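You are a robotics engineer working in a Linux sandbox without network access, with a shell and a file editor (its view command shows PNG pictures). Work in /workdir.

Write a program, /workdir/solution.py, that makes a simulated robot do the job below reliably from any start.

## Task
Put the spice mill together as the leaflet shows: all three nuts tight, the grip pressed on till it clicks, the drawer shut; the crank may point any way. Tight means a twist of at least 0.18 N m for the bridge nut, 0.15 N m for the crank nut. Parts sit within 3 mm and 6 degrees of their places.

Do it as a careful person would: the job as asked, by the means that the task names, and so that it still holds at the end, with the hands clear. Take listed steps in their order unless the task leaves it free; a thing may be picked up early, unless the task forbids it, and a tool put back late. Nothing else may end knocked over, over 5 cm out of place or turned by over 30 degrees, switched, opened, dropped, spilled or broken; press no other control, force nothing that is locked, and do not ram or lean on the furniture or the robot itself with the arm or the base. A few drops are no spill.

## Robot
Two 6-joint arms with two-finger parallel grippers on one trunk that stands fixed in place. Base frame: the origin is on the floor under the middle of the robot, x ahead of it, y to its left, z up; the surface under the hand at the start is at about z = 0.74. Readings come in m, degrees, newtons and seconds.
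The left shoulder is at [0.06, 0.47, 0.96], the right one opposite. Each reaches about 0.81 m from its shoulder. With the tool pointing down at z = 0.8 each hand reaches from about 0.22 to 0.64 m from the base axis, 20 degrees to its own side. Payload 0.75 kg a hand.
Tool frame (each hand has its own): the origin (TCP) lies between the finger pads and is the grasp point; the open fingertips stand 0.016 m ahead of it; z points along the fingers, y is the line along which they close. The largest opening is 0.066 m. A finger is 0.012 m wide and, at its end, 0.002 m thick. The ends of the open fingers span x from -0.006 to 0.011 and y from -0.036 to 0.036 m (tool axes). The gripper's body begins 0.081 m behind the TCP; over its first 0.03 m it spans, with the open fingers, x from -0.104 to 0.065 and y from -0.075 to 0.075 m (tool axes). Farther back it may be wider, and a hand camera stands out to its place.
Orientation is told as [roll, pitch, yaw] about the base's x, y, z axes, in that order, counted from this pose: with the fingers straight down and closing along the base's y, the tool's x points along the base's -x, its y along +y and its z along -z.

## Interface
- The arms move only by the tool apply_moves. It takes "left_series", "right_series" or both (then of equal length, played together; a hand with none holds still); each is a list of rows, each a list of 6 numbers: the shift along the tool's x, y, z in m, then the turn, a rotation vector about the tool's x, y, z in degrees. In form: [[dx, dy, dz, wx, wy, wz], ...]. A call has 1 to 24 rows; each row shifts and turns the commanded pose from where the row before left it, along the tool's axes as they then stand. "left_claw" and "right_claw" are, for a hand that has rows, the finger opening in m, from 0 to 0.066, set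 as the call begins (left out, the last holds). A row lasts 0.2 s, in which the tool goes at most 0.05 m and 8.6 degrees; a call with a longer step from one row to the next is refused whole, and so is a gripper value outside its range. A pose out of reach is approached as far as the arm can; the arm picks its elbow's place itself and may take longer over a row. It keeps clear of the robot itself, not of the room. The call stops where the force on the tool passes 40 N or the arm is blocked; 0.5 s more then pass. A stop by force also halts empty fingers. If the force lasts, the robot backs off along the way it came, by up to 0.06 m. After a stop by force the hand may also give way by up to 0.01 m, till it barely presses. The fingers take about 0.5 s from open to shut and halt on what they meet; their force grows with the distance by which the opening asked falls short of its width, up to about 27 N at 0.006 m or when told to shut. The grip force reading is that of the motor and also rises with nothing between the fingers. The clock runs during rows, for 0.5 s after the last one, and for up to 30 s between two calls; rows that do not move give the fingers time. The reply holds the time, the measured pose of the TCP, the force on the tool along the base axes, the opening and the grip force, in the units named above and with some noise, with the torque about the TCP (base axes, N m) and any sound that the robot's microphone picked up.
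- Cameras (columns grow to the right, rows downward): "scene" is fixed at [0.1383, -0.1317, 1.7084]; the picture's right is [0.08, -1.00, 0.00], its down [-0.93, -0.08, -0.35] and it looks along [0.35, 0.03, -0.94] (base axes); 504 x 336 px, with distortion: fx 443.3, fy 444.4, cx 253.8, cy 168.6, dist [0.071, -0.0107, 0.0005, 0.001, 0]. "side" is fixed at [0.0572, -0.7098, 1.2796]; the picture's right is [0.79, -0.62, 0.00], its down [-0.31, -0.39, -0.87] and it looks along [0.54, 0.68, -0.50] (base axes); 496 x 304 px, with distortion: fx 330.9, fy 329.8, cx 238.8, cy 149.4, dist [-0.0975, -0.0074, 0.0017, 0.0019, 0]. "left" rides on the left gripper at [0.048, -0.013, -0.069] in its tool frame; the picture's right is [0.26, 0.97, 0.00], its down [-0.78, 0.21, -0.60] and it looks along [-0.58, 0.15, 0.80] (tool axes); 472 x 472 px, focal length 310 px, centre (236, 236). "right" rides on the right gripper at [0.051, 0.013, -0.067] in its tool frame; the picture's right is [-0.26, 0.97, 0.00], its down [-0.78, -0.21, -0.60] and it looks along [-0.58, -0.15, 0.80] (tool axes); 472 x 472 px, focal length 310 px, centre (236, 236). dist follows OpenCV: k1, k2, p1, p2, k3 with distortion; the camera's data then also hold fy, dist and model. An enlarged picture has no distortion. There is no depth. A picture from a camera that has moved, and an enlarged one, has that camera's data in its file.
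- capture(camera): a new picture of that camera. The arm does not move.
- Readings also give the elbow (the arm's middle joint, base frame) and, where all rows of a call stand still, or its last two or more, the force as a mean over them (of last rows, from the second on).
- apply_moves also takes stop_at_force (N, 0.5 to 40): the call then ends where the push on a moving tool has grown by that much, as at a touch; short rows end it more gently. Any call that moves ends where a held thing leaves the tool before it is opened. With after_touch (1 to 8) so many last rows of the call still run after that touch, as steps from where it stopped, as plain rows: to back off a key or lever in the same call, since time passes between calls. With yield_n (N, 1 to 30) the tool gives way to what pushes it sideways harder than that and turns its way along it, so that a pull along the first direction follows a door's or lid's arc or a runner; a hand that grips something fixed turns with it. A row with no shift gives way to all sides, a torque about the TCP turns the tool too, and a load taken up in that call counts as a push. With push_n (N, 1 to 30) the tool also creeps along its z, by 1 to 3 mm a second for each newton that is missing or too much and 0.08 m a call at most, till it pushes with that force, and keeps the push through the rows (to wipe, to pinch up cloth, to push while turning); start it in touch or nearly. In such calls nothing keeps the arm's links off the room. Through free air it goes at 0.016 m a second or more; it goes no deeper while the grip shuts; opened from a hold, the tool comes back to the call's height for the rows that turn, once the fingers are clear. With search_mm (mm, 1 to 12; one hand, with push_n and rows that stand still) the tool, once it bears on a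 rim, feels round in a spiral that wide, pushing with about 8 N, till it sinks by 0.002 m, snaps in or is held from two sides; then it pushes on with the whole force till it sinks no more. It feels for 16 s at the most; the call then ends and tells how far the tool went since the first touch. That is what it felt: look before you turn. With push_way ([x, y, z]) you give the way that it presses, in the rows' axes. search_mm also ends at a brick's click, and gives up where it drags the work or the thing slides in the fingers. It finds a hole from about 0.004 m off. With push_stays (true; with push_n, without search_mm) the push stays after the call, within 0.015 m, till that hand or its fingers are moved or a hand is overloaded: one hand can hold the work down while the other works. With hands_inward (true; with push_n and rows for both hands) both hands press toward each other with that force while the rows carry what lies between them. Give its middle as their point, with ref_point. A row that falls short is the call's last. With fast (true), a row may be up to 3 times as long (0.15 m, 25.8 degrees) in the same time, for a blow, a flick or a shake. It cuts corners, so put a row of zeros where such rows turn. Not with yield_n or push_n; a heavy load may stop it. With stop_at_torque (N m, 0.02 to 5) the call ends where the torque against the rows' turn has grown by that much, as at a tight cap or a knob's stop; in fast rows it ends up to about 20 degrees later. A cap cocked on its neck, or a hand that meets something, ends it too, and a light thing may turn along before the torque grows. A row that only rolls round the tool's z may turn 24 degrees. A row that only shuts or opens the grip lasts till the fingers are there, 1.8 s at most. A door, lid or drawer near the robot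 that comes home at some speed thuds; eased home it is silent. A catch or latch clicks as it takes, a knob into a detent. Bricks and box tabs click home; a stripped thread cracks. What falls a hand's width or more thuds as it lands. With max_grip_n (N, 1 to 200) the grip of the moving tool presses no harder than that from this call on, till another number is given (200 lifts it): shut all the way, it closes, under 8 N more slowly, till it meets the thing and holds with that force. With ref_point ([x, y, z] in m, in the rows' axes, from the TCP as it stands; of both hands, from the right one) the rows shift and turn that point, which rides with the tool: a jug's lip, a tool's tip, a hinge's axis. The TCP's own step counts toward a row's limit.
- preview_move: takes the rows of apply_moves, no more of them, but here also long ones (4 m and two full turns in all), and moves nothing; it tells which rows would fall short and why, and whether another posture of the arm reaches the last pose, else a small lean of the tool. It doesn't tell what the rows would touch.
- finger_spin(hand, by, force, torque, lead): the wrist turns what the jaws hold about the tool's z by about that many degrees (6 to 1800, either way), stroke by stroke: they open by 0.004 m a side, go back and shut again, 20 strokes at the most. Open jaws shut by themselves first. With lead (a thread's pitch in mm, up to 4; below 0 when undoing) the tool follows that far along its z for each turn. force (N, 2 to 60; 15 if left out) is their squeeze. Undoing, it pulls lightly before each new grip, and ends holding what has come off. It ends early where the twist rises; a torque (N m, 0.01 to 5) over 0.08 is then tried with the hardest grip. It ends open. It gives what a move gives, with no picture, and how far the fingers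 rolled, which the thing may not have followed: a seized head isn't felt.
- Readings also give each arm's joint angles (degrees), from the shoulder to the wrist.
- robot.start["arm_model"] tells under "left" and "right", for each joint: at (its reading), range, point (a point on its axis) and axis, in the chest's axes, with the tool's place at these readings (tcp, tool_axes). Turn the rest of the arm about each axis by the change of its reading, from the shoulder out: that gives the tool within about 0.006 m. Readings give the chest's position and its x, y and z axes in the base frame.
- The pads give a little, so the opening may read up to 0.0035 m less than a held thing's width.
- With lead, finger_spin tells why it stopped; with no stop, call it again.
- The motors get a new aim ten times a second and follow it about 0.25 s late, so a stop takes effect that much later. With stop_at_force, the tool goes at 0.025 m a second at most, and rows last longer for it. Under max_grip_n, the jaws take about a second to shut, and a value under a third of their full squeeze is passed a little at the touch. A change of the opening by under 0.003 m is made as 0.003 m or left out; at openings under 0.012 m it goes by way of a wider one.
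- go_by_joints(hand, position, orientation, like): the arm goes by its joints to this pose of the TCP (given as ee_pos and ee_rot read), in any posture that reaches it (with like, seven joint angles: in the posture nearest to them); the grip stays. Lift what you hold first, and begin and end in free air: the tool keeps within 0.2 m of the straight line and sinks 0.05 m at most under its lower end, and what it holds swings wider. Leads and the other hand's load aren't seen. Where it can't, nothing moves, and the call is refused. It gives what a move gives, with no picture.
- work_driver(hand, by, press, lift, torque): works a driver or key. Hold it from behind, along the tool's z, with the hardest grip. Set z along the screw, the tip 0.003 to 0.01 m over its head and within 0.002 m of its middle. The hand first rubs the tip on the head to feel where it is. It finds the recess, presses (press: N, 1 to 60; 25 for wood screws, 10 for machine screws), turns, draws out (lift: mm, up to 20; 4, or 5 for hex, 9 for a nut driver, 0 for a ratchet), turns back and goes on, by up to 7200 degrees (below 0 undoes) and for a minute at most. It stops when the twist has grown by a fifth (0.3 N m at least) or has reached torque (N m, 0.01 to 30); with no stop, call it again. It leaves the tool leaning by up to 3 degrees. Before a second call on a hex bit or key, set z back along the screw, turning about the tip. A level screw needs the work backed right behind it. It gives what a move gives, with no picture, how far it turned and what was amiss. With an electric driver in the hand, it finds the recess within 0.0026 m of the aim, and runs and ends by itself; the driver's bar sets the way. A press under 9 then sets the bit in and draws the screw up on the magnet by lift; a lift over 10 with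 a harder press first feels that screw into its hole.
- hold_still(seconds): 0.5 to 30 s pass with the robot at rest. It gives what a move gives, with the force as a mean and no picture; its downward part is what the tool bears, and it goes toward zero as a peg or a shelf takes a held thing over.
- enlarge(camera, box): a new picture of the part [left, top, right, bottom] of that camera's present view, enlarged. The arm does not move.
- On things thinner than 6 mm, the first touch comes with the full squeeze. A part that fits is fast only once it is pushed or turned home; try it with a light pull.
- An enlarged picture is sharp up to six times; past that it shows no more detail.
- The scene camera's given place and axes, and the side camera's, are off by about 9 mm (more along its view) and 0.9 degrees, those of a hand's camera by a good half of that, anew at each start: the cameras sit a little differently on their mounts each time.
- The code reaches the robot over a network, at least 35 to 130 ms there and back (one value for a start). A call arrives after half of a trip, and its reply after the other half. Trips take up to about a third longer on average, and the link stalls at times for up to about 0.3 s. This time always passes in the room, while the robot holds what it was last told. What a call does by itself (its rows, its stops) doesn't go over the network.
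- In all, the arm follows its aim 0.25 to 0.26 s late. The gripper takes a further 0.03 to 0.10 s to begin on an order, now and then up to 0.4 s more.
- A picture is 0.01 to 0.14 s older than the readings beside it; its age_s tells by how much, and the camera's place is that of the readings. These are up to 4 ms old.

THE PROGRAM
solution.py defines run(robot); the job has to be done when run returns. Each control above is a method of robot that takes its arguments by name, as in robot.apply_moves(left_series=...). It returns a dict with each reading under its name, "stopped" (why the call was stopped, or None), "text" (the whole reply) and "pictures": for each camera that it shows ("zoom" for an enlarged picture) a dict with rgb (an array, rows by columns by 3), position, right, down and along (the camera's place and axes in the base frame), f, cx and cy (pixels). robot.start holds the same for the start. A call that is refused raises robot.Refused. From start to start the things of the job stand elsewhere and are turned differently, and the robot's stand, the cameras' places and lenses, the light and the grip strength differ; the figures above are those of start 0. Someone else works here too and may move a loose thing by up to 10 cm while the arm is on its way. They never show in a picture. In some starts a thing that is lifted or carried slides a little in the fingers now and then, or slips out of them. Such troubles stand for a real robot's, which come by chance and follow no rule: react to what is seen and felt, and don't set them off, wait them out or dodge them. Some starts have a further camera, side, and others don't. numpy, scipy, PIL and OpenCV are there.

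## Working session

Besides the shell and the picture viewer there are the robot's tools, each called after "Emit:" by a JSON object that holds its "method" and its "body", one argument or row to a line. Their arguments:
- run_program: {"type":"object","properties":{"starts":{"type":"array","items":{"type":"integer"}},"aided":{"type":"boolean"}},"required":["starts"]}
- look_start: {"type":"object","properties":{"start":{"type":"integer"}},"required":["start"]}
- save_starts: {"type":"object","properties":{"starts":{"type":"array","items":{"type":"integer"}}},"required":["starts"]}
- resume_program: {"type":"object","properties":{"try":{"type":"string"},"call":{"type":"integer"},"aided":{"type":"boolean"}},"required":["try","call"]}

Start 0 reads:
t: 0.0
left_ee_pos: [0.2873, 0.0134, 1.0349]
left_ee_rot: [0.8, 0.6, -0.4]
left_ft_force: [-0.6, -0.7, 0.4]
left_wrist_torque: [-0.03, -0.04, 0.01]
left_gripper_width: 0.0659
left_grasp_force: 0.0
left_joint angles: [63.5, 34.8, 0.0, 43.2, 0.2, 103.0, 63.1]
left_elbow: [0.1579, 0.273, 1.1718]
right_ee_pos: [0.3834, -0.3664, 1.1177]
right_ee_rot: [-0.2, 0.8, 0.1]
right_ft_force: [0.1, -0.4, -0.1]
right_wrist_torque: [0.0, -0.02, -0.01]
right_gripper_width: 0.0659
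right_grasp_force: 0.1
right_joint angles: [17.7, -2.3, 0.0, 81.6, 0.1, 101.5, 17.6]
right_elbow: [0.105, -0.4551, 1.262]
chest position: [0.0001, -0.0001, 0.9601]
chest axes: [[1.0, 0.0, 0.0], [0.0, 1.0, 0.0], [0.0, 0.0, 1.0]]
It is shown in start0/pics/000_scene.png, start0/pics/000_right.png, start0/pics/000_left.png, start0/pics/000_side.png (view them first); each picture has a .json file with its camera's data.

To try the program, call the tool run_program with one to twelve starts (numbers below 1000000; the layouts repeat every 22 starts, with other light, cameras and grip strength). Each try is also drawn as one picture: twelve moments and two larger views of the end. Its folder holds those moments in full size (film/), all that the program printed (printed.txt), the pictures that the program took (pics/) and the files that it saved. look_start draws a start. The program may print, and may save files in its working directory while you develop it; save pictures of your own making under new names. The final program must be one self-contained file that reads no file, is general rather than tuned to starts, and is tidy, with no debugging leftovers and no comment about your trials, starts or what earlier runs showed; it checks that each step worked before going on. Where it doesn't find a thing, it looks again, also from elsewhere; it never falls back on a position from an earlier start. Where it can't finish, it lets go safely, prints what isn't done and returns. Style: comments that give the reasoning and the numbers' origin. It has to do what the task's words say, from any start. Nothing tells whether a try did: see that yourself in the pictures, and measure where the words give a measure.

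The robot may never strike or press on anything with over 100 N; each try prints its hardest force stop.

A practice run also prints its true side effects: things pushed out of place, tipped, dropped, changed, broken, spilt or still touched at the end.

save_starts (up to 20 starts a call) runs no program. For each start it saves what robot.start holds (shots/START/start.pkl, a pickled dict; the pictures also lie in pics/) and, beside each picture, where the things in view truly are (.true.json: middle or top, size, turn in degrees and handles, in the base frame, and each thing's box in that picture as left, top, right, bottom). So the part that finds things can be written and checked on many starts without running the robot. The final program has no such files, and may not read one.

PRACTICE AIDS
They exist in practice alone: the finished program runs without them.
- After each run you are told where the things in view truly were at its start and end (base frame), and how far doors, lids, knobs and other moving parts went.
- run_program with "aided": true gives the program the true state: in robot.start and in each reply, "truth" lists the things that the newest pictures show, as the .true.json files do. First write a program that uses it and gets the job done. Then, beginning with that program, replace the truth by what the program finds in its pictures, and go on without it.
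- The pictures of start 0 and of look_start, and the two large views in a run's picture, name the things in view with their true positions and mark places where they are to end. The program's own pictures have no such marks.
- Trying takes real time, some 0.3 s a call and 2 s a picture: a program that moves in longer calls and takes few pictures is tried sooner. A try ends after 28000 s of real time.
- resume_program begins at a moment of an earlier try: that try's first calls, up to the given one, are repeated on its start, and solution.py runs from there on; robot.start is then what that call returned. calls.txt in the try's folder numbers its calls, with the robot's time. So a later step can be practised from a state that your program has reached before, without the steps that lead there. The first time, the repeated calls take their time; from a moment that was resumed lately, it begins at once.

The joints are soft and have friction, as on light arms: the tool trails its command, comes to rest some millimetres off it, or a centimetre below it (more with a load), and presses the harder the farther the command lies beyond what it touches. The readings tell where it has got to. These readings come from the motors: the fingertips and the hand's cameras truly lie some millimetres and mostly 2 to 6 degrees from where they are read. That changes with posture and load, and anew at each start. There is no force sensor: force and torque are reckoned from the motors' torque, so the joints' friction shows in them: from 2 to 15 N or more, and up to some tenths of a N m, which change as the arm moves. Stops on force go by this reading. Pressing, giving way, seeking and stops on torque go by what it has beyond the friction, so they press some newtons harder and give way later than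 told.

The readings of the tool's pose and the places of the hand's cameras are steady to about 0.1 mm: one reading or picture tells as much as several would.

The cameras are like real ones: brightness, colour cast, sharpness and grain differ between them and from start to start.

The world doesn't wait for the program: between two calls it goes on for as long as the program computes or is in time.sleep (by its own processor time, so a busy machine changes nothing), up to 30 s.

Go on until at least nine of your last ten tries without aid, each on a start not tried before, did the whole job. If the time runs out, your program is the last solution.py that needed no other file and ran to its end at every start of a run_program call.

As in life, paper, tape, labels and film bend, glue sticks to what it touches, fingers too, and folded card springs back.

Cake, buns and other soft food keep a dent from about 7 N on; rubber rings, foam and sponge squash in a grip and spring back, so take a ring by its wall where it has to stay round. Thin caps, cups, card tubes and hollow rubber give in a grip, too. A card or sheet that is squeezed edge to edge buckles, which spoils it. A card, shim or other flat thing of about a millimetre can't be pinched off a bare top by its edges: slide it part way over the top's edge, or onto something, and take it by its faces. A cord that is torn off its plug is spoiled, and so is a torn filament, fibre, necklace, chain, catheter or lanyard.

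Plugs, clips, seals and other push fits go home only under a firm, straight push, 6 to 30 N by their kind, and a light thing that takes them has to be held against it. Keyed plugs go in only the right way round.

```bash
cd /workdir; ls -laR . | head -50; cat start0/pics/*.json; nproc; free -g; python3 -c "import cv2, scipy, numpy; print(cv2.__version__, scipy.__version__, numpy.__version__)"; pip list 2>/dev/null
```

```text
.:
total 16
drwxr-xr-x  4 agent agent 4096 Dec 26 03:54 .
drwxr-xr-x 22 root  root  4096 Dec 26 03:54 ..
drwxr-xr-x  2 agent agent 4096 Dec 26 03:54 pics
drwxr-xr-x  3 agent agent 4096 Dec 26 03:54 start0

./pics:
total 8
drwxr-xr-x 2 agent agent 4096 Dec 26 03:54 .
drwxr-xr-x 4 agent agent 4096 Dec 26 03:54 ..

./start0:
total 12
drwxr-xr-x 3 agent agent 4096 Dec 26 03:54 .
drwxr-xr-x 4 agent agent 4096 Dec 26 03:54 ..
drwxr-xr-x 2 agent agent 4096 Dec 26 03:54 pics

./start0/pics:
total 1112
drwxr-xr-x 2 agent agent   4096 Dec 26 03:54 .
drwxr-xr-x 3 agent agent   4096 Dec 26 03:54 ..
-rw-r--r-- 1 agent agent    196 Jan  1  1970 000_left.json
-rw-r--r-- 1 agent agent 282500 Jan  1  1970 000_left.png
-rw-r--r-- 1 agent agent    201 Jan  1  1970 000_right.json
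-rw-r--r-- 1 agent agent 323525 Jan  1  1970 000_right.png
-rw-r--r-- 1 agent agent    272 Jan  1  1970 000_scene.json
-rw-r--r-- 1 agent agent 279242 Jan  1  1970 000_scene.png
-rw-r--r-- 1 agent agent    278 Jan  1  1970 000_side.json
-rw-r--r-- 1 agent agent 224446 Jan  1  1970 000_side.png
{"position": [0.2406, 0.0004, 1.105], "right": [-0.2507, 0.9679, 0.0173], "down": [0.7827, 0.1922, 0.5919], "along": [0.5696, 0.1619, -0.8058], "f": 309.9, "cx": 236.0, "cy": 236.0, "age_s": 0.03}{"position": [0.3341, -0.3532, 1.1856], "right": [0.2529, 0.9675, -0.0058], "down": [0.7844, -0.2016, 0.5865], "along": [0.5662, -0.1529, -0.8099], "f": 309.9, "cx": 236.0, "cy": 236.0, "age_s": 0.037}{"position": [0.1383, -0.1317, 1.7084], "right": [0.0826, -0.9966, 0.0], "down": [-0.9331, -0.0774, -0.3512], "along": [0.35, 0.029, -0.9363], "f": 443.3, "cx": 253.8, "cy": 168.6, "fy": 444.4, "dist": [0.071, -0.0107, 0.0005, 0.001, 0], "model": "radial", "age_s": 0.041}{"position": [0.0572, -0.7098, 1.2796], "right": [0.7857, -0.6186, 0.0], "down": [-0.3076, -0.3906, -0.8676], "along": [0.5368, 0.6817, -0.4972], "f": 330.9, "cx": 238.8, "cy": 149.4, "fy": 329.8, "dist": [-0.0975, -0.0074, 0.0017, 0.0019, 0], "model": "radial", "age_s": 0.024}2
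               total        used        free      shared  buff/cache   available
Mem:               3           0           3           0           0           3
Swap:              0           0           0
4.12.0 1.16.1 2.3.5
```

View /workdir/start0/pics/000_scene.png

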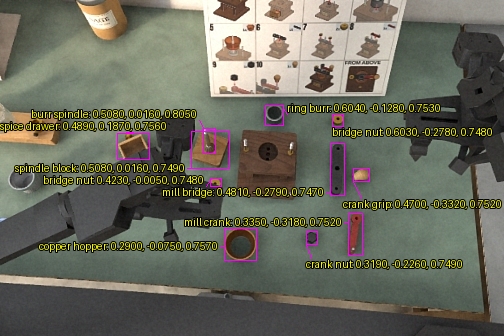

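View /workdir/start0/pics/000_right.png

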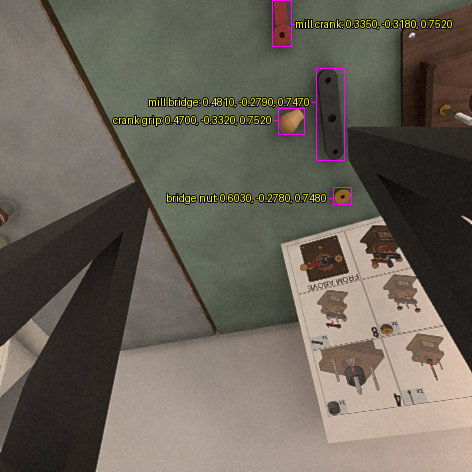

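View /workdir/start0/pics/000_left.png

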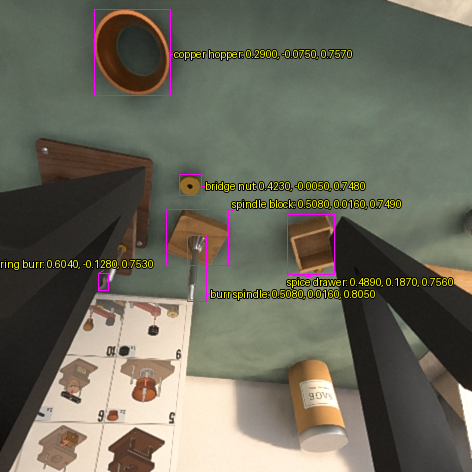

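View /workdir/start0/pics/000_side.png

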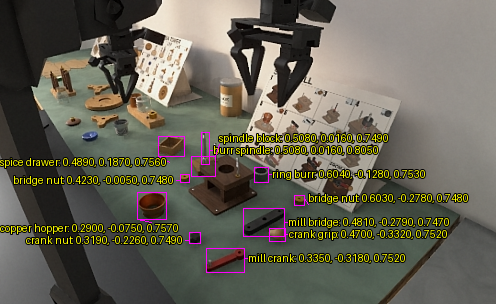

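Emit:
{"method": "save_starts", "body": {
  "starts": [0,1,2,3,4,5,6,7,8,9,10,11,12,13,14,15,16,17,18,19]
}}

```text
shots/0: start.pkl, pics/000_scene.true.json, pics/000_right.true.json, pics/000_left.true.json, pics/000_side.true.json
shots/1: start.pkl, pics/000_scene.true.json, pics/000_right.true.json, pics/000_left.true.json, pics/000_side.true.json
shots/2: start.pkl, pics/000_scene.true.json, pics/000_right.true.json, pics/000_left.true.json, pics/000_side.true.json
shots/3: start.pkl, pics/000_scene.true.json, pics/000_right.true.json, pics/000_left.true.json, pics/000_side.true.json
shots/4: start.pkl, pics/000_scene.true.json, pics/000_right.true.json, pics/000_left.true.json, pics/000_side.true.json
shots/5: start.pkl, pics/000_scene.true.json, pics/000_right.true.json, pics/000_left.true.json, pics/000_side.true.json
shots/6: start.pkl, pics/000_scene.true.json, pics/000_right.true.json, pics/000_left.true.json, pics/000_side.true.json
shots/7: start.pkl, pics/000_scene.true.json, pics/000_right.true.json, pics/000_left.true.json, pics/000_side.true.json
shots/8: start.pkl, pics/000_scene.true.json, pics/000_right.true.json, pics/000_left.true.json, pics/000_side.true.json
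shots/9: start.pkl, pics/000_scene.true.json, pics/000_right.true.json, pics/000_left.true.json, pics/000_side.true.json
shots/10: start.pkl, pics/000_scene.true.json, pics/000_right.true.json, pics/000_left.true.json, pics/000_side.true.json
shots/11: start.pkl, pics/000_scene.true.json, pics/000_right.true.json, pics/000_left.true.json, pics/000_side.true.json
shots/12: start.pkl, pics/000_scene.true.json, pics/000_right.true.json, pics/000_left.true.json, pics/000_side.true.json
shots/13: start.pkl, pics/000_scene.true.json, pics/000_right.true.json, pics/000_left.true.json, pics/000_side.true.json
shots/14: start.pkl, pics/000_scene.true.json, pics/000_right.true.json, pics/000_left.true.json, pics/000_side.true.json
shots/15: start.pkl, pics/000_scene.true.json, pics/000_right.true.json, pics/000_left.true.json, pics/000_side.true.json
shots/16: start.pkl, pics/000_scene.true.json, pics/000_right.true.json, pics/000_left.true.json, pics/000_side.true.json
shots/17: start.pkl, pics/000_scene.true.json, pics/000_right.true.json, pics/000_left.true.json, pics/000_side.true.json
shots/18: start.pkl, pics/000_scene.true.json, pics/000_right.true.json, pics/000_left.true.json, pics/000_side.true.json
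shots/19: start.pkl, pics/000_scene.true.json, pics/000_right.true.json, pics/000_left.true.json, pics/000_side.true.json
```

```bash
cd /workdir; ls -R shots | head -40; cat shots/0/pics/*scene*.true.json
```

```text
shots:
0
1
10
11
12
13
14
15
16
17
18
19
2
3
4
5
6
7
8
9

shots/0:
pics
start.pkl

shots/0/pics:
000_left.json
000_left.png
000_left.true.json
000_right.json
000_right.png
000_right.true.json
000_scene.json
000_scene.png
000_scene.true.json
000_side.json
000_side.png
000_side.true.json

{"time_s": 0.0, "things": [{"name": "spice drawer", "centre": [0.489, 0.187, 0.756], "size": [0.058, 0.089, 0.032], "yaw": 121.0, "tilt": 0, "foot_top_z": [0.74, 0.772], "box": [117, 133, 149, 159]}, {"name": "burr spindle", "centre": [0.508, 0.016, 0.805], "size": [0.026, 0.026, 0.117], "yaw": -104.0, "tilt": 0, "foot_top_z": [0.747, 0.864], "box": [203, 128, 215, 153]}, {"name": "ring burr", "centre": [0.604, -0.128, 0.753], "size": [0.042, 0.042, 0.026], "yaw": 87.0, "tilt": 0, "foot_top_z": [0.74, 0.766], "box": [265, 105, 283, 125]}, {"name": "copper hopper", "centre": [0.29, -0.075, 0.757], "size": [0.068, 0.068, 0.034], "yaw": 169.0, "tilt": 0, "foot_top_z": [0.74, 0.774], "box": [224, 228, 256, 260]}, {"name": "mill bridge", "centre": [0.481, -0.279, 0.747], "size": [0.12, 0.024, 0.014], "yaw": 179.0, "tilt": 0, "foot_top_z": [0.74, 0.754], "box": [330, 143, 344, 195]}, {"name": "mill crank", "centre": [0.335, -0.318, 0.752], "size": [0.09, 0.022, 0.025], "yaw": 172.0, "tilt": 0, "foot_top_z": [0.74, 0.765], "box": [348, 213, 362, 255]}, {"name": "bridge nut", "centre": [0.603, -0.278, 0.748], "size": [0.026, 0.026, 0.016], "yaw": -23.0, "tilt": 0, "foot_top_z": [0.74, 0.756], "box": [332, 114, 343, 126]}, {"name": "bridge nut", "centre": [0.423, -0.005, 0.748], "size":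 [0.026, 0.026, 0.016], "yaw": -66.0, "tilt": 0, "foot_top_z": [0.74, 0.756], "box": [210, 178, 221, 186]}, {"name": "crank nut", "centre": [0.319, -0.226, 0.749], "size": [0.025, 0.025, 0.018], "yaw": -112.0, "tilt": 0, "foot_top_z": [0.74, 0.758], "box": [306, 231, 317, 244]}, {"name": "crank grip", "centre": [0.47, -0.332, 0.752], "size": [0.027, 0.027, 0.033], "yaw": 180.0, "tilt": 75, "foot_top_z": [0.729, 0.774], "box": [353, 168, 369, 181]}, {"name": "spindle block", "centre": [0.508, 0.016, 0.749], "size": [0.07, 0.07, 0.018], "yaw": -104.0, "tilt": 0, "foot_top_z": [0.74, 0.758], "box": [191, 131, 229, 168]}]}
```

```bash
cd /workdir; cat > /tmp/a.py <<'E'
import pickle, json, glob, numpy as np, cv2
s=pickle.load(open('shots/0/start.pkl','rb'))
for k,v in s.items():
    if k=='pictures':
        for c,p in v.items(): print(c,{a:(b if a!='rgb' else b.shape) for a,b in p.items()})
    else: print(k, repr(v))
ims=[]
for i in range(20):
    s=pickle.load(open(f'shots/{i}/start.pkl','rb'))
    print(i, list(s['pictures']), s['left_ee_pos'], s['right_ee_pos'], s['pictures']['scene']['position'], s['pictures']['scene']['f'], s['pictures']['scene']['rgb'].shape)
    ims.append(cv2.resize(s['pictures']['scene']['rgb'],(504,336)))
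for k in range(2):
    rows=[np.hstack(ims[k*9+j*3:k*9+j*3+3]) for j in range(3)]
    cv2.imwrite(f'/tmp/m{k}.png',np.vstack(rows)[:,:,::-1])
E
python3 /tmp/a.py
```

```text
stopped None
text 't: 0.0\nleft_ee_pos: [0.2873, 0.0134, 1.0349]\nleft_ee_rot: [0.8, 0.6, -0.4]\nleft_ft_force: [-0.6, -0.7, 0.4]\nleft_wrist_torque: [-0.03, -0.04, 0.01]\nleft_gripper_width: 0.0659\nleft_grasp_force: 0.0\nleft_joint angles: [63.5, 34.8, 0.0, 43.2, 0.2, 103.0, 63.1]\nleft_elbow: [0.1579, 0.273, 1.1718]\nright_ee_pos: [0.3834, -0.3664, 1.1177]\nright_ee_rot: [-0.2, 0.8, 0.1]\nright_ft_force: [0.1, -0.4, -0.1]\nright_wrist_torque: [0.0, -0.02, -0.01]\nright_gripper_width: 0.0659\nright_grasp_force: 0.1\nright_joint angles: [17.7, -2.3, 0.0, 81.6, 0.1, 101.5, 17.6]\nright_elbow: [0.105, -0.4551, 1.262]\nchest position: [0.0001, -0.0001, 0.9601]\nchest axes: [[1.0, 0.0, 0.0], [0.0, 1.0, 0.0], [0.0, 0.0, 1.0]]'
t 0.0
left_ee_pos [0.2873, 0.0134, 1.0349]
left_ee_rot [0.8, 0.6, -0.4]
left_ft_force [-0.6, -0.7, 0.4]
left_wrist_torque [-0.03, -0.04, 0.01]
left_gripper_width 0.0659
left_grasp_force 0.0
left_joint angles [63.5, 34.8, 0.0, 43.2, 0.2, 103.0, 63.1]
left_elbow [0.1579, 0.273, 1.1718]
right_ee_pos [0.3834, -0.3664, 1.1177]
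right_ee_rot [-0.2, 0.8, 0.1]
right_ft_force [0.1, -0.4, -0.1]
right_wrist_torque [0.0, -0.02, -0.01]
right_gripper_width 0.0659
right_grasp_force 0.1
right_joint angles [17.7, -2.3, 0.0, 81.6, 0.1, 101.5, 17.6]
right_elbow [0.105, -0.4551, 1.262]
chest position [0.0001, -0.0001, 0.9601]
chest axes [[1.0, 0.0, 0.0], [0.0, 1.0, 0.0], [0.0, 0.0, 1.0]]
scene {'position': array([ 0.1383, -0.1317,  1.7084]), 'right': array([ 0.0826, -0.9966,  0.    ]), 'down': array([-0.9331, -0.0774, -0.3512]), 'along': array([ 0.35  ,  0.029 , -0.9363]), 'f': 443.3, 'cx': 253.8, 'cy': 168.6, 'fy': 444.4, 'dist': array([ 0.071 , -0.0107,  0.0005,  0.001 ,  0.    ]), 'model': 'radial', 'age_s': 0.041, 'rgb': (336, 504, 3)}
right {'position': array([ 0.3341, -0.3532,  1.1856]), 'right': array([ 0.2529,  0.9675, -0.0058]), 'down': array([ 0.7844, -0.2016,  0.5865]), 'along': array([ 0.5662, -0.1529, -0.8099]), 'f': 309.9, 'cx': 236.0, 'cy': 236.0, 'age_s': 0.037, 'rgb': (472, 472, 3)}
left {'position': array([2.406e-01, 4.000e-04, 1.105e+00]), 'right': array([-0.2507,  0.9679,  0.0173]), 'down': array([0.7827, 0.1922, 0.5919]), 'along': array([ 0.5696,  0.1619, -0.8058]), 'f': 309.9, 'cx': 236.0, 'cy': 236.0, 'age_s': 0.03, 'rgb': (472, 472, 3)}
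side {'position': array([ 0.0572, -0.7098,  1.2796]), 'right': array([ 0.7857, -0.6186,  0.    ]), 'down': array([-0.3076, -0.3906, -0.8676]), 'along': array([ 0.5368,  0.6817, -0.4972]), 'f': 330.9, 'cx': 238.8, 'cy': 149.4, 'fy': 329.8, 'dist': array([-0.0975, -0.0074,  0.0017,  0.0019,  0.    ]), 'model': 'radial', 'age_s': 0.024, 'rgb': (304, 496, 3)}
arm_model {'left': {'at': [63.49, 34.78, 0.0, 43.24, 0.17, 102.98, 63.07], 'range': [[-175.0, 175.0], [-104.0, 70.0], [0.0, 0.0], [2.0, 178.0], [-175.0, 175.0], [-105.0, 126.0], [-175.0, 175.0]], 'point': [[0.06, 0.47, -0.048], [0.06, 0.47, 0.0], [0.06, 0.47, 0.0], [0.1582, 0.2731, 0.2124], [0.2456, 0.098, 0.2539], [0.2892, 0.0105, 0.2747], [0.2882, 0.012, 0.17]], 'axis': [[0.0, 0.0, -1.0], [0.8948, 0.4464, 0.0], [0.0, 0.0, 0.0], [0.8948, 0.4464, 0.0], [-0.4367, 0.8753, -0.2075], [0.8951, 0.4459, -0.0029], [0.0104, -0.0144, 0.9998]], 'slides': [False, False, False, False, False, False, False], 'tcp': [0.2872, 0.0134, 0.075], 'tool_axes': [[-0.9999, 0.0069, 0.0097], [0.0071, 0.9999, 0.0144], [-0.0096, 0.0144, -0.9999]]}, 'right': {'at': [17.73, -2.25, 0.0, 81.64, 0.08, 101.46, 17.64], 'range': [[-175.0, 175.0], [-104.0, 70.0], [0.0, 0.0], [2.0, 178.0], [-175.0, 175.0], [-105.0, 126.0], [-175.0, 175.0]], 'point': [[0.06, -0.47, -0.048], [0.06, -0.47, 0.0], [0.06, -0.47, 0.0], [0.1055, -0.4555, 0.3021], [0.2927, -0.3956, 0.3389], [0.3863, -0.3657, 0.3574], [0.3848, -0.366, 0.2526]], 'axis': [[0.0, 0.0, 1.0], [-0.3046, 0.9525, 0.0], [0.0, 0.0, 0.0], [-0.3046, 0.9525, 0.0], [0.9362, 0.2994, 0.1842], [-0.3048, 0.9524, 0.0013], [-0.0144, -0.0032, -0.9999]], 'slides': [False, False, False, False, False, False, False], 'tcp': [0.3835, -0.3663, 0.1576], 'tool_axes': [[-0.9999, -0.0011, 0.0136], [-0.0012, 1.0, -0.0032], [-0.0136,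 -0.0032, -0.9999]]}}
0 ['scene', 'right', 'left', 'side'] [0.2873, 0.0134, 1.0349] [0.3834, -0.3664, 1.1177] [ 0.1383 -0.1317  1.7084] 443.3 (336, 504, 3)
1 ['scene', 'right', 'left', 'side'] [0.2667, 0.1118, 1.0828] [0.36, -0.2118, 1.0435] [-0.0849 -0.0474  2.1145] 443.3 (336, 504, 3)
2 ['scene', 'right', 'left', 'side'] [0.2755, 0.0871, 1.0608] [0.3732, -0.2575, 1.0656] [ 0.274  -0.1557  1.8086] 379.2 (336, 504, 3)
3 ['scene', 'right', 'left', 'side'] [0.3511, 0.0233, 1.0072] [0.2939, -0.1963, 1.114] [ 0.2629 -0.1009  1.821 ] 383.8 (336, 504, 3)
4 ['scene', 'right', 'left', 'side'] [0.3446, 0.0729, 1.0076] [0.3551, -0.2191, 1.0097] [ 0.3089 -0.1235  1.7991] 396.3 (336, 504, 3)
5 ['scene', 'right', 'left', 'side'] [0.3206, 0.1477, 1.0087] [0.3374, -0.1029, 1.0446] [ 0.2019 -0.1293  1.785 ] 395.2 (336, 504, 3)
6 ['scene', 'right', 'left', 'side'] [0.3093, 0.1717, 1.1112] [0.3456, -0.0677, 1.0074] [ 0.1129 -0.2098  1.7586] 329.3 (336, 504, 3)
7 ['scene', 'right', 'left', 'side'] [0.3147, 0.1597, 1.0695] [0.3224, -0.1438, 1.0543] [0.0531 0.3238 2.0302] 443.3 (336, 504, 3)
8 ['scene', 'right', 'left', 'side'] [0.2756, 0.0874, 1.0871] [0.3471, -0.2319, 1.0485] [0.3152 0.2309 1.7561] 347.8 (336, 504, 3)
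9 ['scene', 'right', 'left', 'side'] [0.3313, 0.1206, 1.0089] [0.2705, -0.1006, 1.0649] [0.1432 0.0678 1.8091] 327.2 (336, 504, 3)
10 ['scene', 'right', 'left', 'side'] [0.3271, 0.1322, 1.0087] [0.306, -0.1759, 1.0887] [0.2893 0.1291 1.8333] 360.9 (336, 504, 3)
11 ['scene', 'right', 'left', 'side'] [0.2838, 0.051, 1.0486] [0.3727, -0.1871, 1.0094] [ 0.1736 -0.0809  1.8111] 349.2 (336, 504, 3)
12 ['scene', 'right', 'left', 'side'] [0.33, 0.1259, 1.0412] [0.2946, -0.1961, 1.1282] [ 0.2498 -0.0171  1.8633] 325.1 (336, 504, 3)
13 ['scene', 'right', 'left', 'side'] [0.2853, 0.0414, 1.0573] [0.3039, -0.18, 1.1064] [ 0.1726 -0.1586  1.8894] 395.3 (336, 504, 3)
14 ['scene', 'right', 'left', 'side'] [0.3331, 0.1155, 1.0084] [0.3375, -0.101, 1.0079] [ 0.4568 -0.0726  2.1601] 443.3 (336, 504, 3)
15 ['scene', 'right', 'left', 'side'] [0.3357, 0.1067, 1.0079] [0.3108, -0.1676, 1.0476] [ 0.3897 -0.1245  1.8833] 403.0 (336, 504, 3)
16 ['scene', 'right', 'left', 'side'] [0.2613, 0.1242, 1.082] [0.3604, -0.2109, 1.0524] [0.2825 0.1857 1.7686] 357.7 (336, 504, 3)
17 ['scene', 'right', 'left', 'side'] [0.3328, 0.1181, 1.0307] [0.3246, -0.1376, 1.0089] [0.678  0.0356 1.7864] 374.2 (336, 504, 3)
18 ['scene', 'right', 'left', 'side'] [0.2862, 0.0346, 1.0793] [0.3084, -0.1729, 1.1099] [0.3703 0.1892 1.8611] 371.1 (336, 504, 3)
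19 ['scene', 'right', 'left', 'side'] [0.2639, 0.1178, 1.0725] [0.3329, -0.1149, 1.0084] [-0.0716  0.1161  2.1818] 443.3 (336, 504, 3)
```

View /tmp/m0.png

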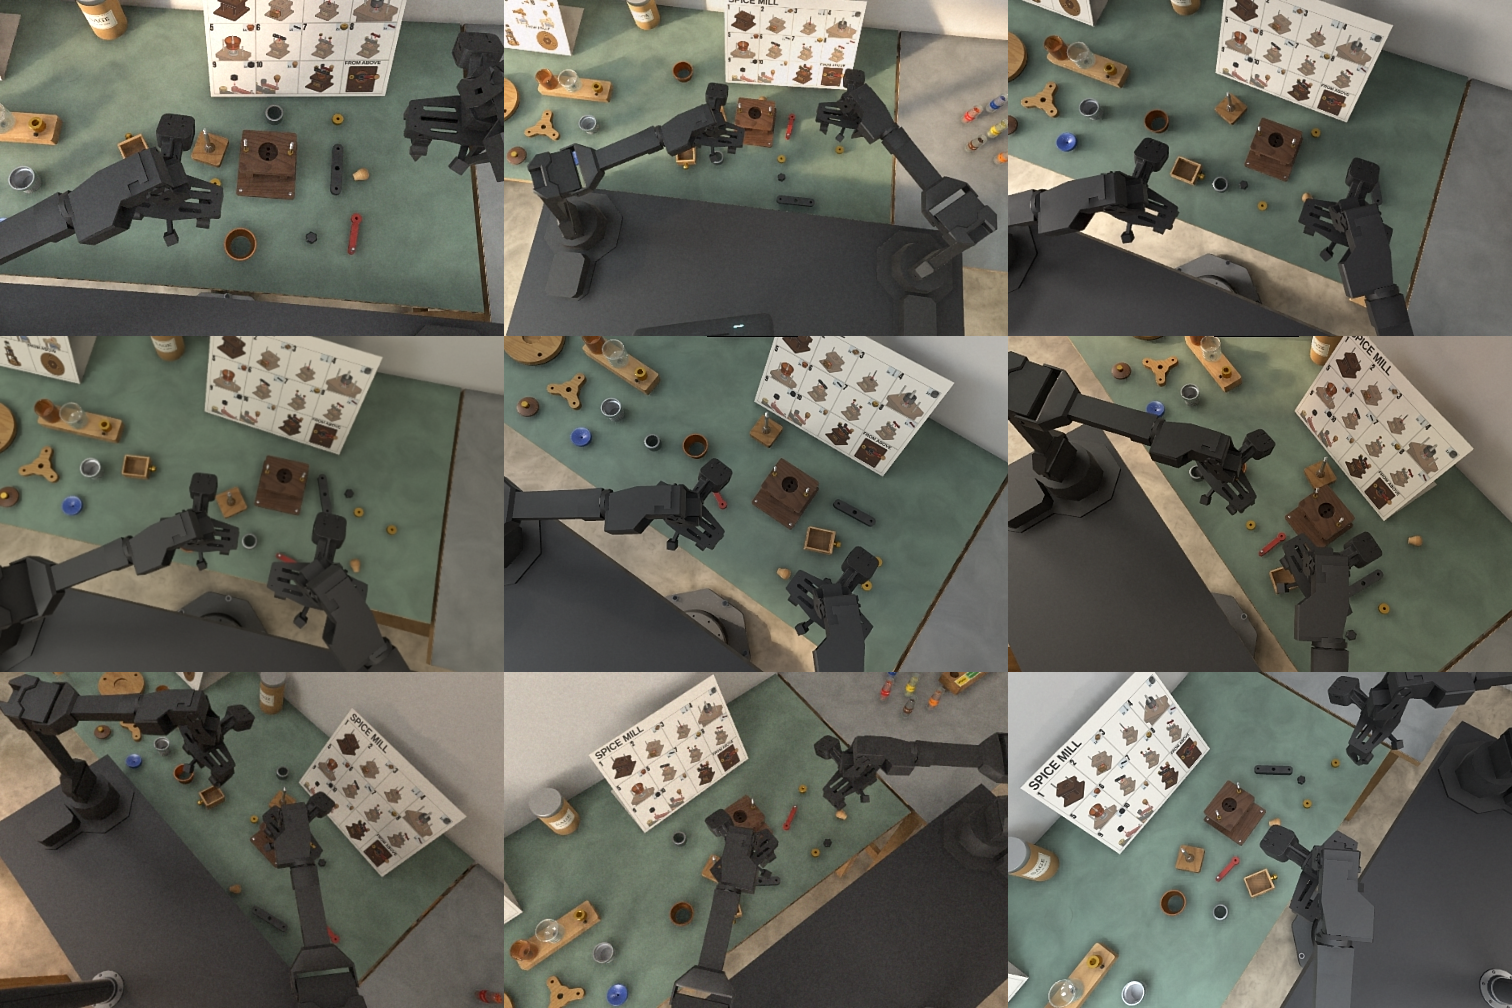

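View /tmp/m1.png

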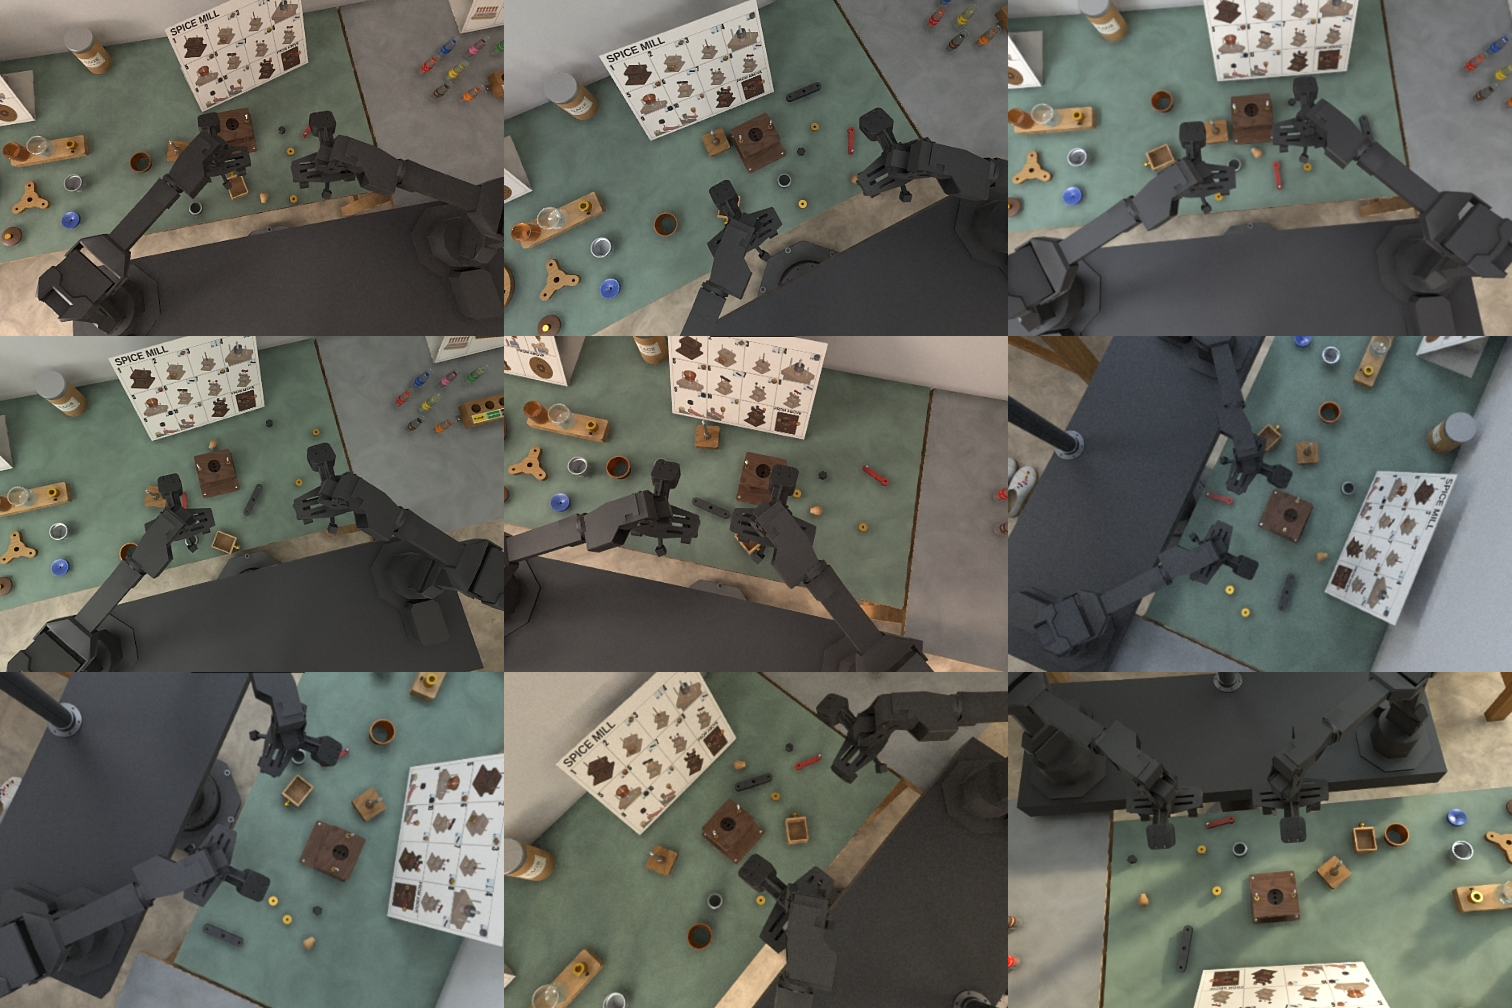

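```bash
cd /workdir; cat > /tmp/a.py <<'E'
import pickle, json, glob, numpy as np, cv2
for i in range(20):
    seen={}
    for f in glob.glob(f'shots/{i}/pics/*.true.json'):
        for t in json.load(open(f))['things']:
            seen[(t['name'],tuple(t['centre']))]=t
    print(i)
    for k,t in sorted(seen.items()): print('   ',t['name'],t['centre'],t['size'],t['yaw'],t['tilt'],t['foot_top_z'], {a:b for a,b in t.items() if a not in ('name','centre','size','yaw','tilt','foot_top_z','box')})
E
python3 /tmp/a.py | head -150
cat > solution.py <<'E'
import numpy as np
from PIL import Image
def run(robot):
    def sv(r,n):
        for k,p in r['pictures'].items():
            Image.fromarray(p['rgb']).save(f'{n}_{k}.png'); print(n,k,p['rgb'].shape,{a:b for a,b in p.items() if a!='rgb'})
        print(r['text'])
    print([a for a in dir(robot) if not a.startswith('_')])
    sv(robot.enlarge(camera='scene',box=[120,130,205,200]),'a')
    sv(robot.enlarge(camera='scene',box=[180,110,265,180]),'b')
    sv(robot.enlarge(camera='scene',box=[120,180,205,250]),'c')
    sv(robot.enlarge(camera='scene',box=[180,160,265,230]),'d')
    sv(robot.enlarge(camera='scene',box=[220,200,300,270]),'e')
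E
```

```text
0
    bridge nut [0.423, -0.005, 0.748] [0.026, 0.026, 0.016] -66.0 0 [0.74, 0.756] {}
    bridge nut [0.603, -0.278, 0.748] [0.026, 0.026, 0.016] -23.0 0 [0.74, 0.756] {}
    burr spindle [0.508, 0.016, 0.805] [0.026, 0.026, 0.117] -104.0 0 [0.747, 0.864] {}
    copper hopper [0.29, -0.075, 0.757] [0.068, 0.068, 0.034] 169.0 0 [0.74, 0.774] {}
    crank grip [0.47, -0.332, 0.752] [0.027, 0.027, 0.033] 180.0 75 [0.729, 0.774] {}
    crank nut [0.319, -0.226, 0.749] [0.025, 0.025, 0.018] -112.0 0 [0.74, 0.758] {}
    mill bridge [0.481, -0.279, 0.747] [0.12, 0.024, 0.014] 179.0 0 [0.74, 0.754] {}
    mill crank [0.335, -0.318, 0.752] [0.09, 0.022, 0.025] 172.0 0 [0.74, 0.765] {}
    ring burr [0.604, -0.128, 0.753] [0.042, 0.042, 0.026] 87.0 0 [0.74, 0.766] {}
    spice drawer [0.489, 0.187, 0.756] [0.058, 0.089, 0.032] 121.0 0 [0.74, 0.772] {}
    spindle block [0.508, 0.016, 0.749] [0.07, 0.07, 0.018] -104.0 0 [0.74, 0.758] {}
1
    bridge nut [0.364, -0.071, 0.748] [0.026, 0.026, 0.016] -103.0 0 [0.74, 0.756] {}
    bridge nut [0.418, -0.256, 0.748] [0.026, 0.026, 0.016] 110.0 0 [0.74, 0.756] {}
    burr spindle [0.487, 0.167, 0.805] [0.026, 0.026, 0.117] -69.0 0 [0.747, 0.864] {}
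    copper hopper [0.629, 0.295, 0.757] [0.068, 0.068, 0.034] -1.0 0 [0.74, 0.774] {}
    crank grip [0.559, 0.013, 0.752] [0.027, 0.027, 0.033] 128.0 74 [0.731, 0.773] {}
    crank nut [0.303, -0.078, 0.749] [0.025, 0.025, 0.018] 134.0 0 [0.74, 0.758] {}
    leaflet [0.726, -0.056, 0.873] [0.42, 0.193, 0.265] -87.0 0 [0.74, 1.005] {}
    mill bridge [0.232, -0.13, 0.747] [0.12, 0.024, 0.014] 91.0 0 [0.74, 0.754] {}
    mill crank [0.482, -0.087, 0.752] [0.09, 0.022, 0.025] 174.0 0 [0.74, 0.765] {}
    ring burr [0.342, 0.135, 0.753] [0.042, 0.042, 0.026] -93.0 0 [0.74, 0.766] {}
    spice drawer [0.336, 0.236, 0.756] [0.058, 0.089, 0.032] -79.0 0 [0.74, 0.772] {}
    spindle block [0.487, 0.167, 0.749] [0.07, 0.07, 0.018] -69.0 0 [0.74, 0.758] {}
2
    bridge nut [0.414, -0.096, 0.748] [0.026, 0.026, 0.016] -99.0 0 [0.74, 0.756] {}
    bridge nut [0.667, -0.165, 0.748] [0.026, 0.026, 0.016] 102.0 0 [0.74, 0.756] {}
    burr spindle [0.65, 0.093, 0.805] [0.026, 0.026, 0.117] -110.0 0 [0.747, 0.864] {}
    copper hopper [0.532, 0.274, 0.757] [0.068, 0.068, 0.034] -27.0 0 [0.74, 0.774] {}
    crank grip [0.478, -0.208, 0.752] [0.027, 0.027, 0.033] -173.0 75 [0.729, 0.774] {}
    crank nut [0.45, -0.025, 0.749] [0.025, 0.025, 0.018] -145.0 0 [0.74, 0.758] {}
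    mill bridge [0.584, -0.367, 0.747] [0.12, 0.024, 0.014] 26.0 0 [0.74, 0.754] {}
    mill crank [0.445, -0.393, 0.752] [0.09, 0.022, 0.025] 41.0 0 [0.74, 0.765] {}
    ring burr [0.428, 0.034, 0.753] [0.042, 0.042, 0.026] -105.0 0 [0.74, 0.766] {}
    spice drawer [0.43, 0.13, 0.756] [0.058, 0.089, 0.032] -1.0 0 [0.74, 0.772] {}
3
    bridge nut [0.52, -0.442, 0.748] [0.026, 0.026, 0.016] 135.0 0 [0.74, 0.756] {}
    bridge nut [0.548, -0.346, 0.748] [0.026, 0.026, 0.016] 171.0 0 [0.74, 0.756] {}
    burr spindle [0.496, 0.01, 0.805] [0.026, 0.026, 0.117] -52.0 0 [0.747, 0.864] {}
    copper hopper [0.365, 0.092, 0.757] [0.068, 0.068, 0.034] 173.0 0 [0.74, 0.774] {}
    crank grip [0.402, -0.362, 0.752] [0.027, 0.027, 0.033] -99.0 73 [0.73, 0.773] {}
    crank nut [0.596, -0.311, 0.749] [0.025, 0.025, 0.018] 102.0 0 [0.74, 0.758] {}
    mill bridge [0.578, -0.244, 0.747] [0.12, 0.024, 0.014] 19.0 0 [0.74, 0.754] {}
    mill crank [0.371, -0.19, 0.752] [0.09, 0.022, 0.025] 77.0 0 [0.74, 0.765] {}
    ring burr [0.399, -0.066, 0.753] [0.042, 0.042, 0.026] 110.0 0 [0.74, 0.766] {}
    spice drawer [0.536, 0.288, 0.756] [0.058, 0.089, 0.032] 7.0 0 [0.74, 0.772] {}
    spindle block [0.496, 0.01, 0.749] [0.07, 0.07, 0.018] -52.0 0 [0.74, 0.758] {}
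4
    bridge nut [0.492, -0.322, 0.748] [0.026, 0.026, 0.016] 177.0 0 [0.74, 0.756] {}
    bridge nut [0.559, -0.314, 0.748] [0.026, 0.026, 0.016] 114.0 0 [0.74, 0.756] {}
    burr spindle [0.697, 0.129, 0.805] [0.026, 0.026, 0.117] -90.0 0 [0.747, 0.864] {}
    copper hopper [0.543, 0.259, 0.757] [0.068, 0.068, 0.034] -71.0 0 [0.74, 0.774] {}
    crank grip [0.397, -0.133, 0.752] [0.027, 0.027, 0.033] 170.0 75 [0.729, 0.774] {}
    crank nut [0.44, -0.237, 0.749] [0.025, 0.025, 0.018] 49.0 0 [0.74, 0.758] {}
    mill bridge [0.638, -0.199, 0.747] [0.12, 0.024, 0.014] -85.0 0 [0.74, 0.754] {}
    mill crank [0.469, 0.136, 0.752] [0.09, 0.022, 0.025] 64.0 0 [0.74, 0.765] {}
    ring burr [0.487, 0.367, 0.753] [0.042, 0.042, 0.026] -27.0 0 [0.74, 0.766] {}
    spice drawer [0.524, -0.171, 0.756] [0.058, 0.089, 0.032] 22.0 0 [0.74, 0.772] {}
    spindle block [0.697, 0.129, 0.749] [0.07, 0.07, 0.018] -90.0 0 [0.74, 0.758] {}
5
    bridge nut [0.363, 0.127, 0.748] [0.026, 0.026, 0.016] -114.0 0 [0.74, 0.756] {}
    bridge nut [0.512, -0.246, 0.748] [0.026, 0.026, 0.016] -138.0 0 [0.74, 0.756] {}
    burr spindle [0.61, 0.135, 0.805] [0.026, 0.026, 0.117] -99.0 0 [0.747, 0.864] {}
    copper hopper [0.419, 0.289, 0.757] [0.068, 0.068, 0.034] -82.0 0 [0.74, 0.774] {}
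    crank grip [0.697, -0.163, 0.752] [0.027, 0.027, 0.033] -153.0 75 [0.729, 0.774] {}
    crank nut [0.404, -0.247, 0.749] [0.025, 0.025, 0.018] -25.0 0 [0.74, 0.758] {}
    mill bridge [0.51, -0.169, 0.747] [0.12, 0.024, 0.014] 174.0 0 [0.74, 0.754] {}
    mill crank [0.38, 0.051, 0.752] [0.09, 0.022, 0.025] -176.0 0 [0.74, 0.765] {}
    ring burr [0.327, 0.341, 0.753] [0.042, 0.042, 0.026] -42.0 0 [0.74, 0.766] {}
    spice drawer [0.363, -0.047, 0.756] [0.058, 0.089, 0.032] 73.0 0 [0.74, 0.772] {}
    spindle block [0.61, 0.135, 0.749] [0.07, 0.07, 0.018] -99.0 0 [0.74, 0.758] {}
6
    bridge nut [0.411, 0.136, 0.748] [0.026, 0.026, 0.016] -18.0 0 [0.74, 0.756] {}
    bridge nut [0.494, -0.058, 0.748] [0.026, 0.026, 0.016] 139.0 0 [0.74, 0.756] {}
    burr spindle [0.524, 0.118, 0.805] [0.026, 0.026, 0.117] -76.0 0 [0.747, 0.864] {}
    copper hopper [0.337, 0.424, 0.757] [0.068, 0.068, 0.034] -40.0 0 [0.74, 0.774] {}
    crank grip [0.211, -0.004, 0.752] [0.027, 0.027, 0.033] -165.0 73 [0.73, 0.773] {}
    crank nut [0.475, -0.121, 0.749] [0.025, 0.025, 0.018] 23.0 0 [0.74, 0.758] {}
    leaflet [0.701, -0.076, 0.873] [0.42, 0.193, 0.265] -96.0 0 [0.74, 1.005] {}
    mill bridge [0.231, -0.139, 0.747] [0.12, 0.024, 0.014] 108.0 0 [0.74, 0.754] {}
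    mill crank [0.34, -0.276, 0.752] [0.09, 0.022, 0.025] 85.0 0 [0.74, 0.765] {}
    ring burr [0.604, 0.204, 0.753] [0.042, 0.042, 0.026] 17.0 0 [0.74, 0.766] {}
    spice drawer [0.348, 0.296, 0.756] [0.058, 0.089, 0.032] -101.0 0 [0.74, 0.772] {}
    spindle block [0.524, 0.118, 0.749] [0.07, 0.07, 0.018] -76.0 0 [0.74, 0.758] {}
7
    bridge nut [0.323, -0.095, 0.748] [0.026, 0.026, 0.016] 31.0 0 [0.74, 0.756] {}
    bridge nut [0.516, -0.204, 0.748] [0.026, 0.026, 0.016] 15.0 0 [0.74, 0.756] {}
    burr spindle [0.464, 0.175, 0.805] [0.026, 0.026, 0.117] -62.0 0 [0.747, 0.864] {}
    copper hopper [0.409, 0.334, 0.757] [0.068, 0.068, 0.034] 35.0 0 [0.74, 0.774] {}
    crank grip [0.372, -0.243, 0.752] [0.027, 0.027, 0.033] -90.0 75 [0.729, 0.774] {}
    crank nut [0.326, -0.146, 0.749] [0.025, 0.025, 0.018] -9.0 0 [0.74, 0.758] {}
    mill bridge [0.354, 0.094, 0.747] [0.12, 0.024, 0.014] -125.0 0 [0.74, 0.754] {}
    mill crank [0.463, -0.111, 0.752] [0.09, 0.022, 0.025] -61.0 0 [0.74, 0.765] {}
    ring burr [0.612, 0.211, 0.753] [0.042, 0.042, 0.026] -141.0 0 [0.74, 0.766] {}
    spice drawer [0.34, 0.215, 0.756] [0.058, 0.089, 0.032] -114.0 0 [0.74, 0.772] {}
    spindle block [0.464, 0.175, 0.749] [0.07, 0.07, 0.018] -62.0 0 [0.74, 0.758] {}
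8
    bridge nut [0.414, -0.172, 0.748] [0.026, 0.026, 0.016] 9.0 0 [0.74, 0.756] {}
    bridge nut [0.415, -0.334, 0.748] [0.026, 0.026, 0.016] -96.0 0 [0.74, 0.756] {}
    burr spindle [0.6, 0.162, 0.805] [0.026, 0.026, 0.117] -66.0 0 [0.747, 0.864] {}
    copper hopper [0.558, 0.285, 0.757] [0.068, 0.068, 0.034] 126.0 0 [0.74, 0.774] {}
    crank grip [0.46, -0.067, 0.752] [0.027, 0.027, 0.033] 105.0 75 [0.729, 0.774] {}
    crank nut [0.472, -0.228, 0.749] [0.025, 0.025, 0.018] 13.0 0 [0.74, 0.758] {}
    mill bridge [0.561, -0.208, 0.747] [0.12, 0.024, 0.014] -147.0 0 [0.74, 0.754] {}
    mill crank [0.495, 0.125, 0.752] [0.09, 0.022, 0.025] 82.0 0 [0.74, 0.765] {}
    ring burr [0.439, 0.233, 0.753] [0.042, 0.042, 0.026] -159.0 0 [0.74, 0.766] {}
    spice drawer [0.391, 0.101, 0.756] [0.058, 0.089, 0.032] -33.0 0 [0.74, 0.772] {}
9
    bridge nut [0.268, -0.071, 0.748] [0.026, 0.026, 0.016] 22.0 0 [0.74, 0.756] {}
    bridge nut [0.427, -0.095, 0.748] [0.026, 0.026, 0.016] -69.0 0 [0.74, 0.756] {}
    burr spindle [0.499, 0.277, 0.805] [0.026, 0.026, 0.117] -103.0 0 [0.747, 0.864] {}
    copper hopper [0.479, 0.4, 0.757] [0.068, 0.068, 0.034] -138.0 0 [0.74, 0.774] {}
    crank grip [0.291, 0.023, 0.752] [0.027, 0.027, 0.033] -125.0 75 [0.729, 0.774] {}
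    crank nut [0.507, -0.082, 0.749] [0.025, 0.025, 0.018] -9.0 0 [0.74, 0.758] {}
    mill bridge [0.352, -0.193, 0.747] [0.12, 0.024, 0.014] 40.0 0 [0.74, 0.754] {}
    mill crank [0.503, -0.181, 0.752] [0.09, 0.022, 0.025] 138.0 0 [0.74, 0.765] {}
    ring burr [0.298, 0.246, 0.753] [0.042, 0.042, 0.026] -163.0 0 [0.74, 0.766] {}
    spice drawer [0.352, 0.106, 0.756] [0.058, 0.089, 0.032] 100.0 0 [0.74, 0.772] {}
    spindle block [0.499, 0.277, 0.749] [0.07, 0.07, 0.018] -103.0 0 [0.74, 0.758] {}
10
    bridge nut [0.347, -0.055, 0.748] [0.026, 0.026, 0.016] 14.0 0 [0.74, 0.756] {}
    bridge nut [0.542, -0.204, 0.748] [0.026, 0.026, 0.016] 7.0 0 [0.74, 0.756] {}
    burr spindle [0.638, 0.092, 0.805] [0.026, 0.026, 0.117] -93.0 0 [0.747, 0.864] {}
    copper hopper [0.475, 0.329, 0.757] [0.068, 0.068, 0.034] 111.0 0 [0.74, 0.774] {}
    crank grip [0.337, -0.237, 0.752] [0.027, 0.027, 0.033] 150.0 75 [0.729, 0.774] {}
    crank nut [0.492, -0.13, 0.749] [0.025, 0.025, 0.018] -53.0 0 [0.74, 0.758] {}
    mill bridge [0.662, -0.231, 0.747] [0.12, 0.024, 0.014] -94.0 0 [0.74, 0.754] {}
    mill crank [0.452, -0.285, 0.752] [0.09, 0.022, 0.025] 149.0 0 [0.74, 0.765] {}
    ring burr [0.434, -0.039, 0.753] [0.042, 0.042, 0.026] 84.0 0 [0.74, 0.766] {}
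    spice drawer [0.431, 0.15, 0.756] [0.058, 0.089, 0.032] -125.0 0 [0.74, 0.772] {}
    spindle block [0.638, 0.092, 0.749] [0.07, 0.07, 0.018] -93.0 0 [0.74, 0.758] {}
11
    bridge nut [0.293, 0.053, 0.748] [0.026, 0.026, 0.016] -15.0 0 [0.74, 0.756] {}
    bridge nut [0.359, -0.225, 0.748] [0.026, 0.026, 0.016] -91.0 0 [0.74, 0.756] {}
    burr spindle [0.499, 0.047, 0.805] [0.026, 0.026, 0.117] -88.0 0 [0.747, 0.864] {}
    copper hopper [0.607, 0.208, 0.757] [0.068, 0.068, 0.034] -8.0 0 [0.74, 0.774] {}
    crank grip [0.42, -0.074, 0.752] [0.027, 0.027, 0.033] -16.0 74 [0.731, 0.773] {}
    crank nut [0.574, -0.201, 0.749] [0.025, 0.025, 0.018] -43.0 0 [0.74, 0.758] {}
    leaflet [0.763, -0.179, 0.873] [0.42, 0.193, 0.265] -91.0 0 [0.74, 1.005] {}
    mill bridge [0.449, -0.424, 0.747] [0.12, 0.024, 0.014] 7.0 0 [0.74, 0.754] {}
    mill crank [0.341, -0.132, 0.752] [0.09, 0.022, 0.025] -178.0 0 [0.74, 0.765] {}
    ring burr [0.385, -0.002, 0.753] [0.042, 0.042, 0.026] 84.0 0 [0.74, 0.766] {}
    spice drawer [0.427, 0.231, 0.756] [0.058, 0.089, 0.032] -160.0 0 [0.74, 0.772] {}
    spindle block [0.499, 0.047, 0.749] [0.07, 0.07, 0.018] -88.0 0 [0.74, 0.758] {}
12
    bridge nut [0.429, -0.24, 0.748] [0.026, 0.026, 0.016] -95.0 0 [0.74, 0.756] {}
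    bridge nut [0.59, -0.345, 0.748] [0.026, 0.026, 0.016] -151.0 0 [0.74, 0.756] {}
    burr spindle [0.494, 0.249, 0.805] [0.026, 0.026, 0.117] -108.0 0 [0.747, 0.864] {}
    copper hopper [0.325, 0.361, 0.757] [0.068, 0.068, 0.034] -82.0 0 [0.74, 0.774] {}Exception ignored on flushing sys.stdout:
BrokenPipeError: [Errno 32] Broken pipe
```

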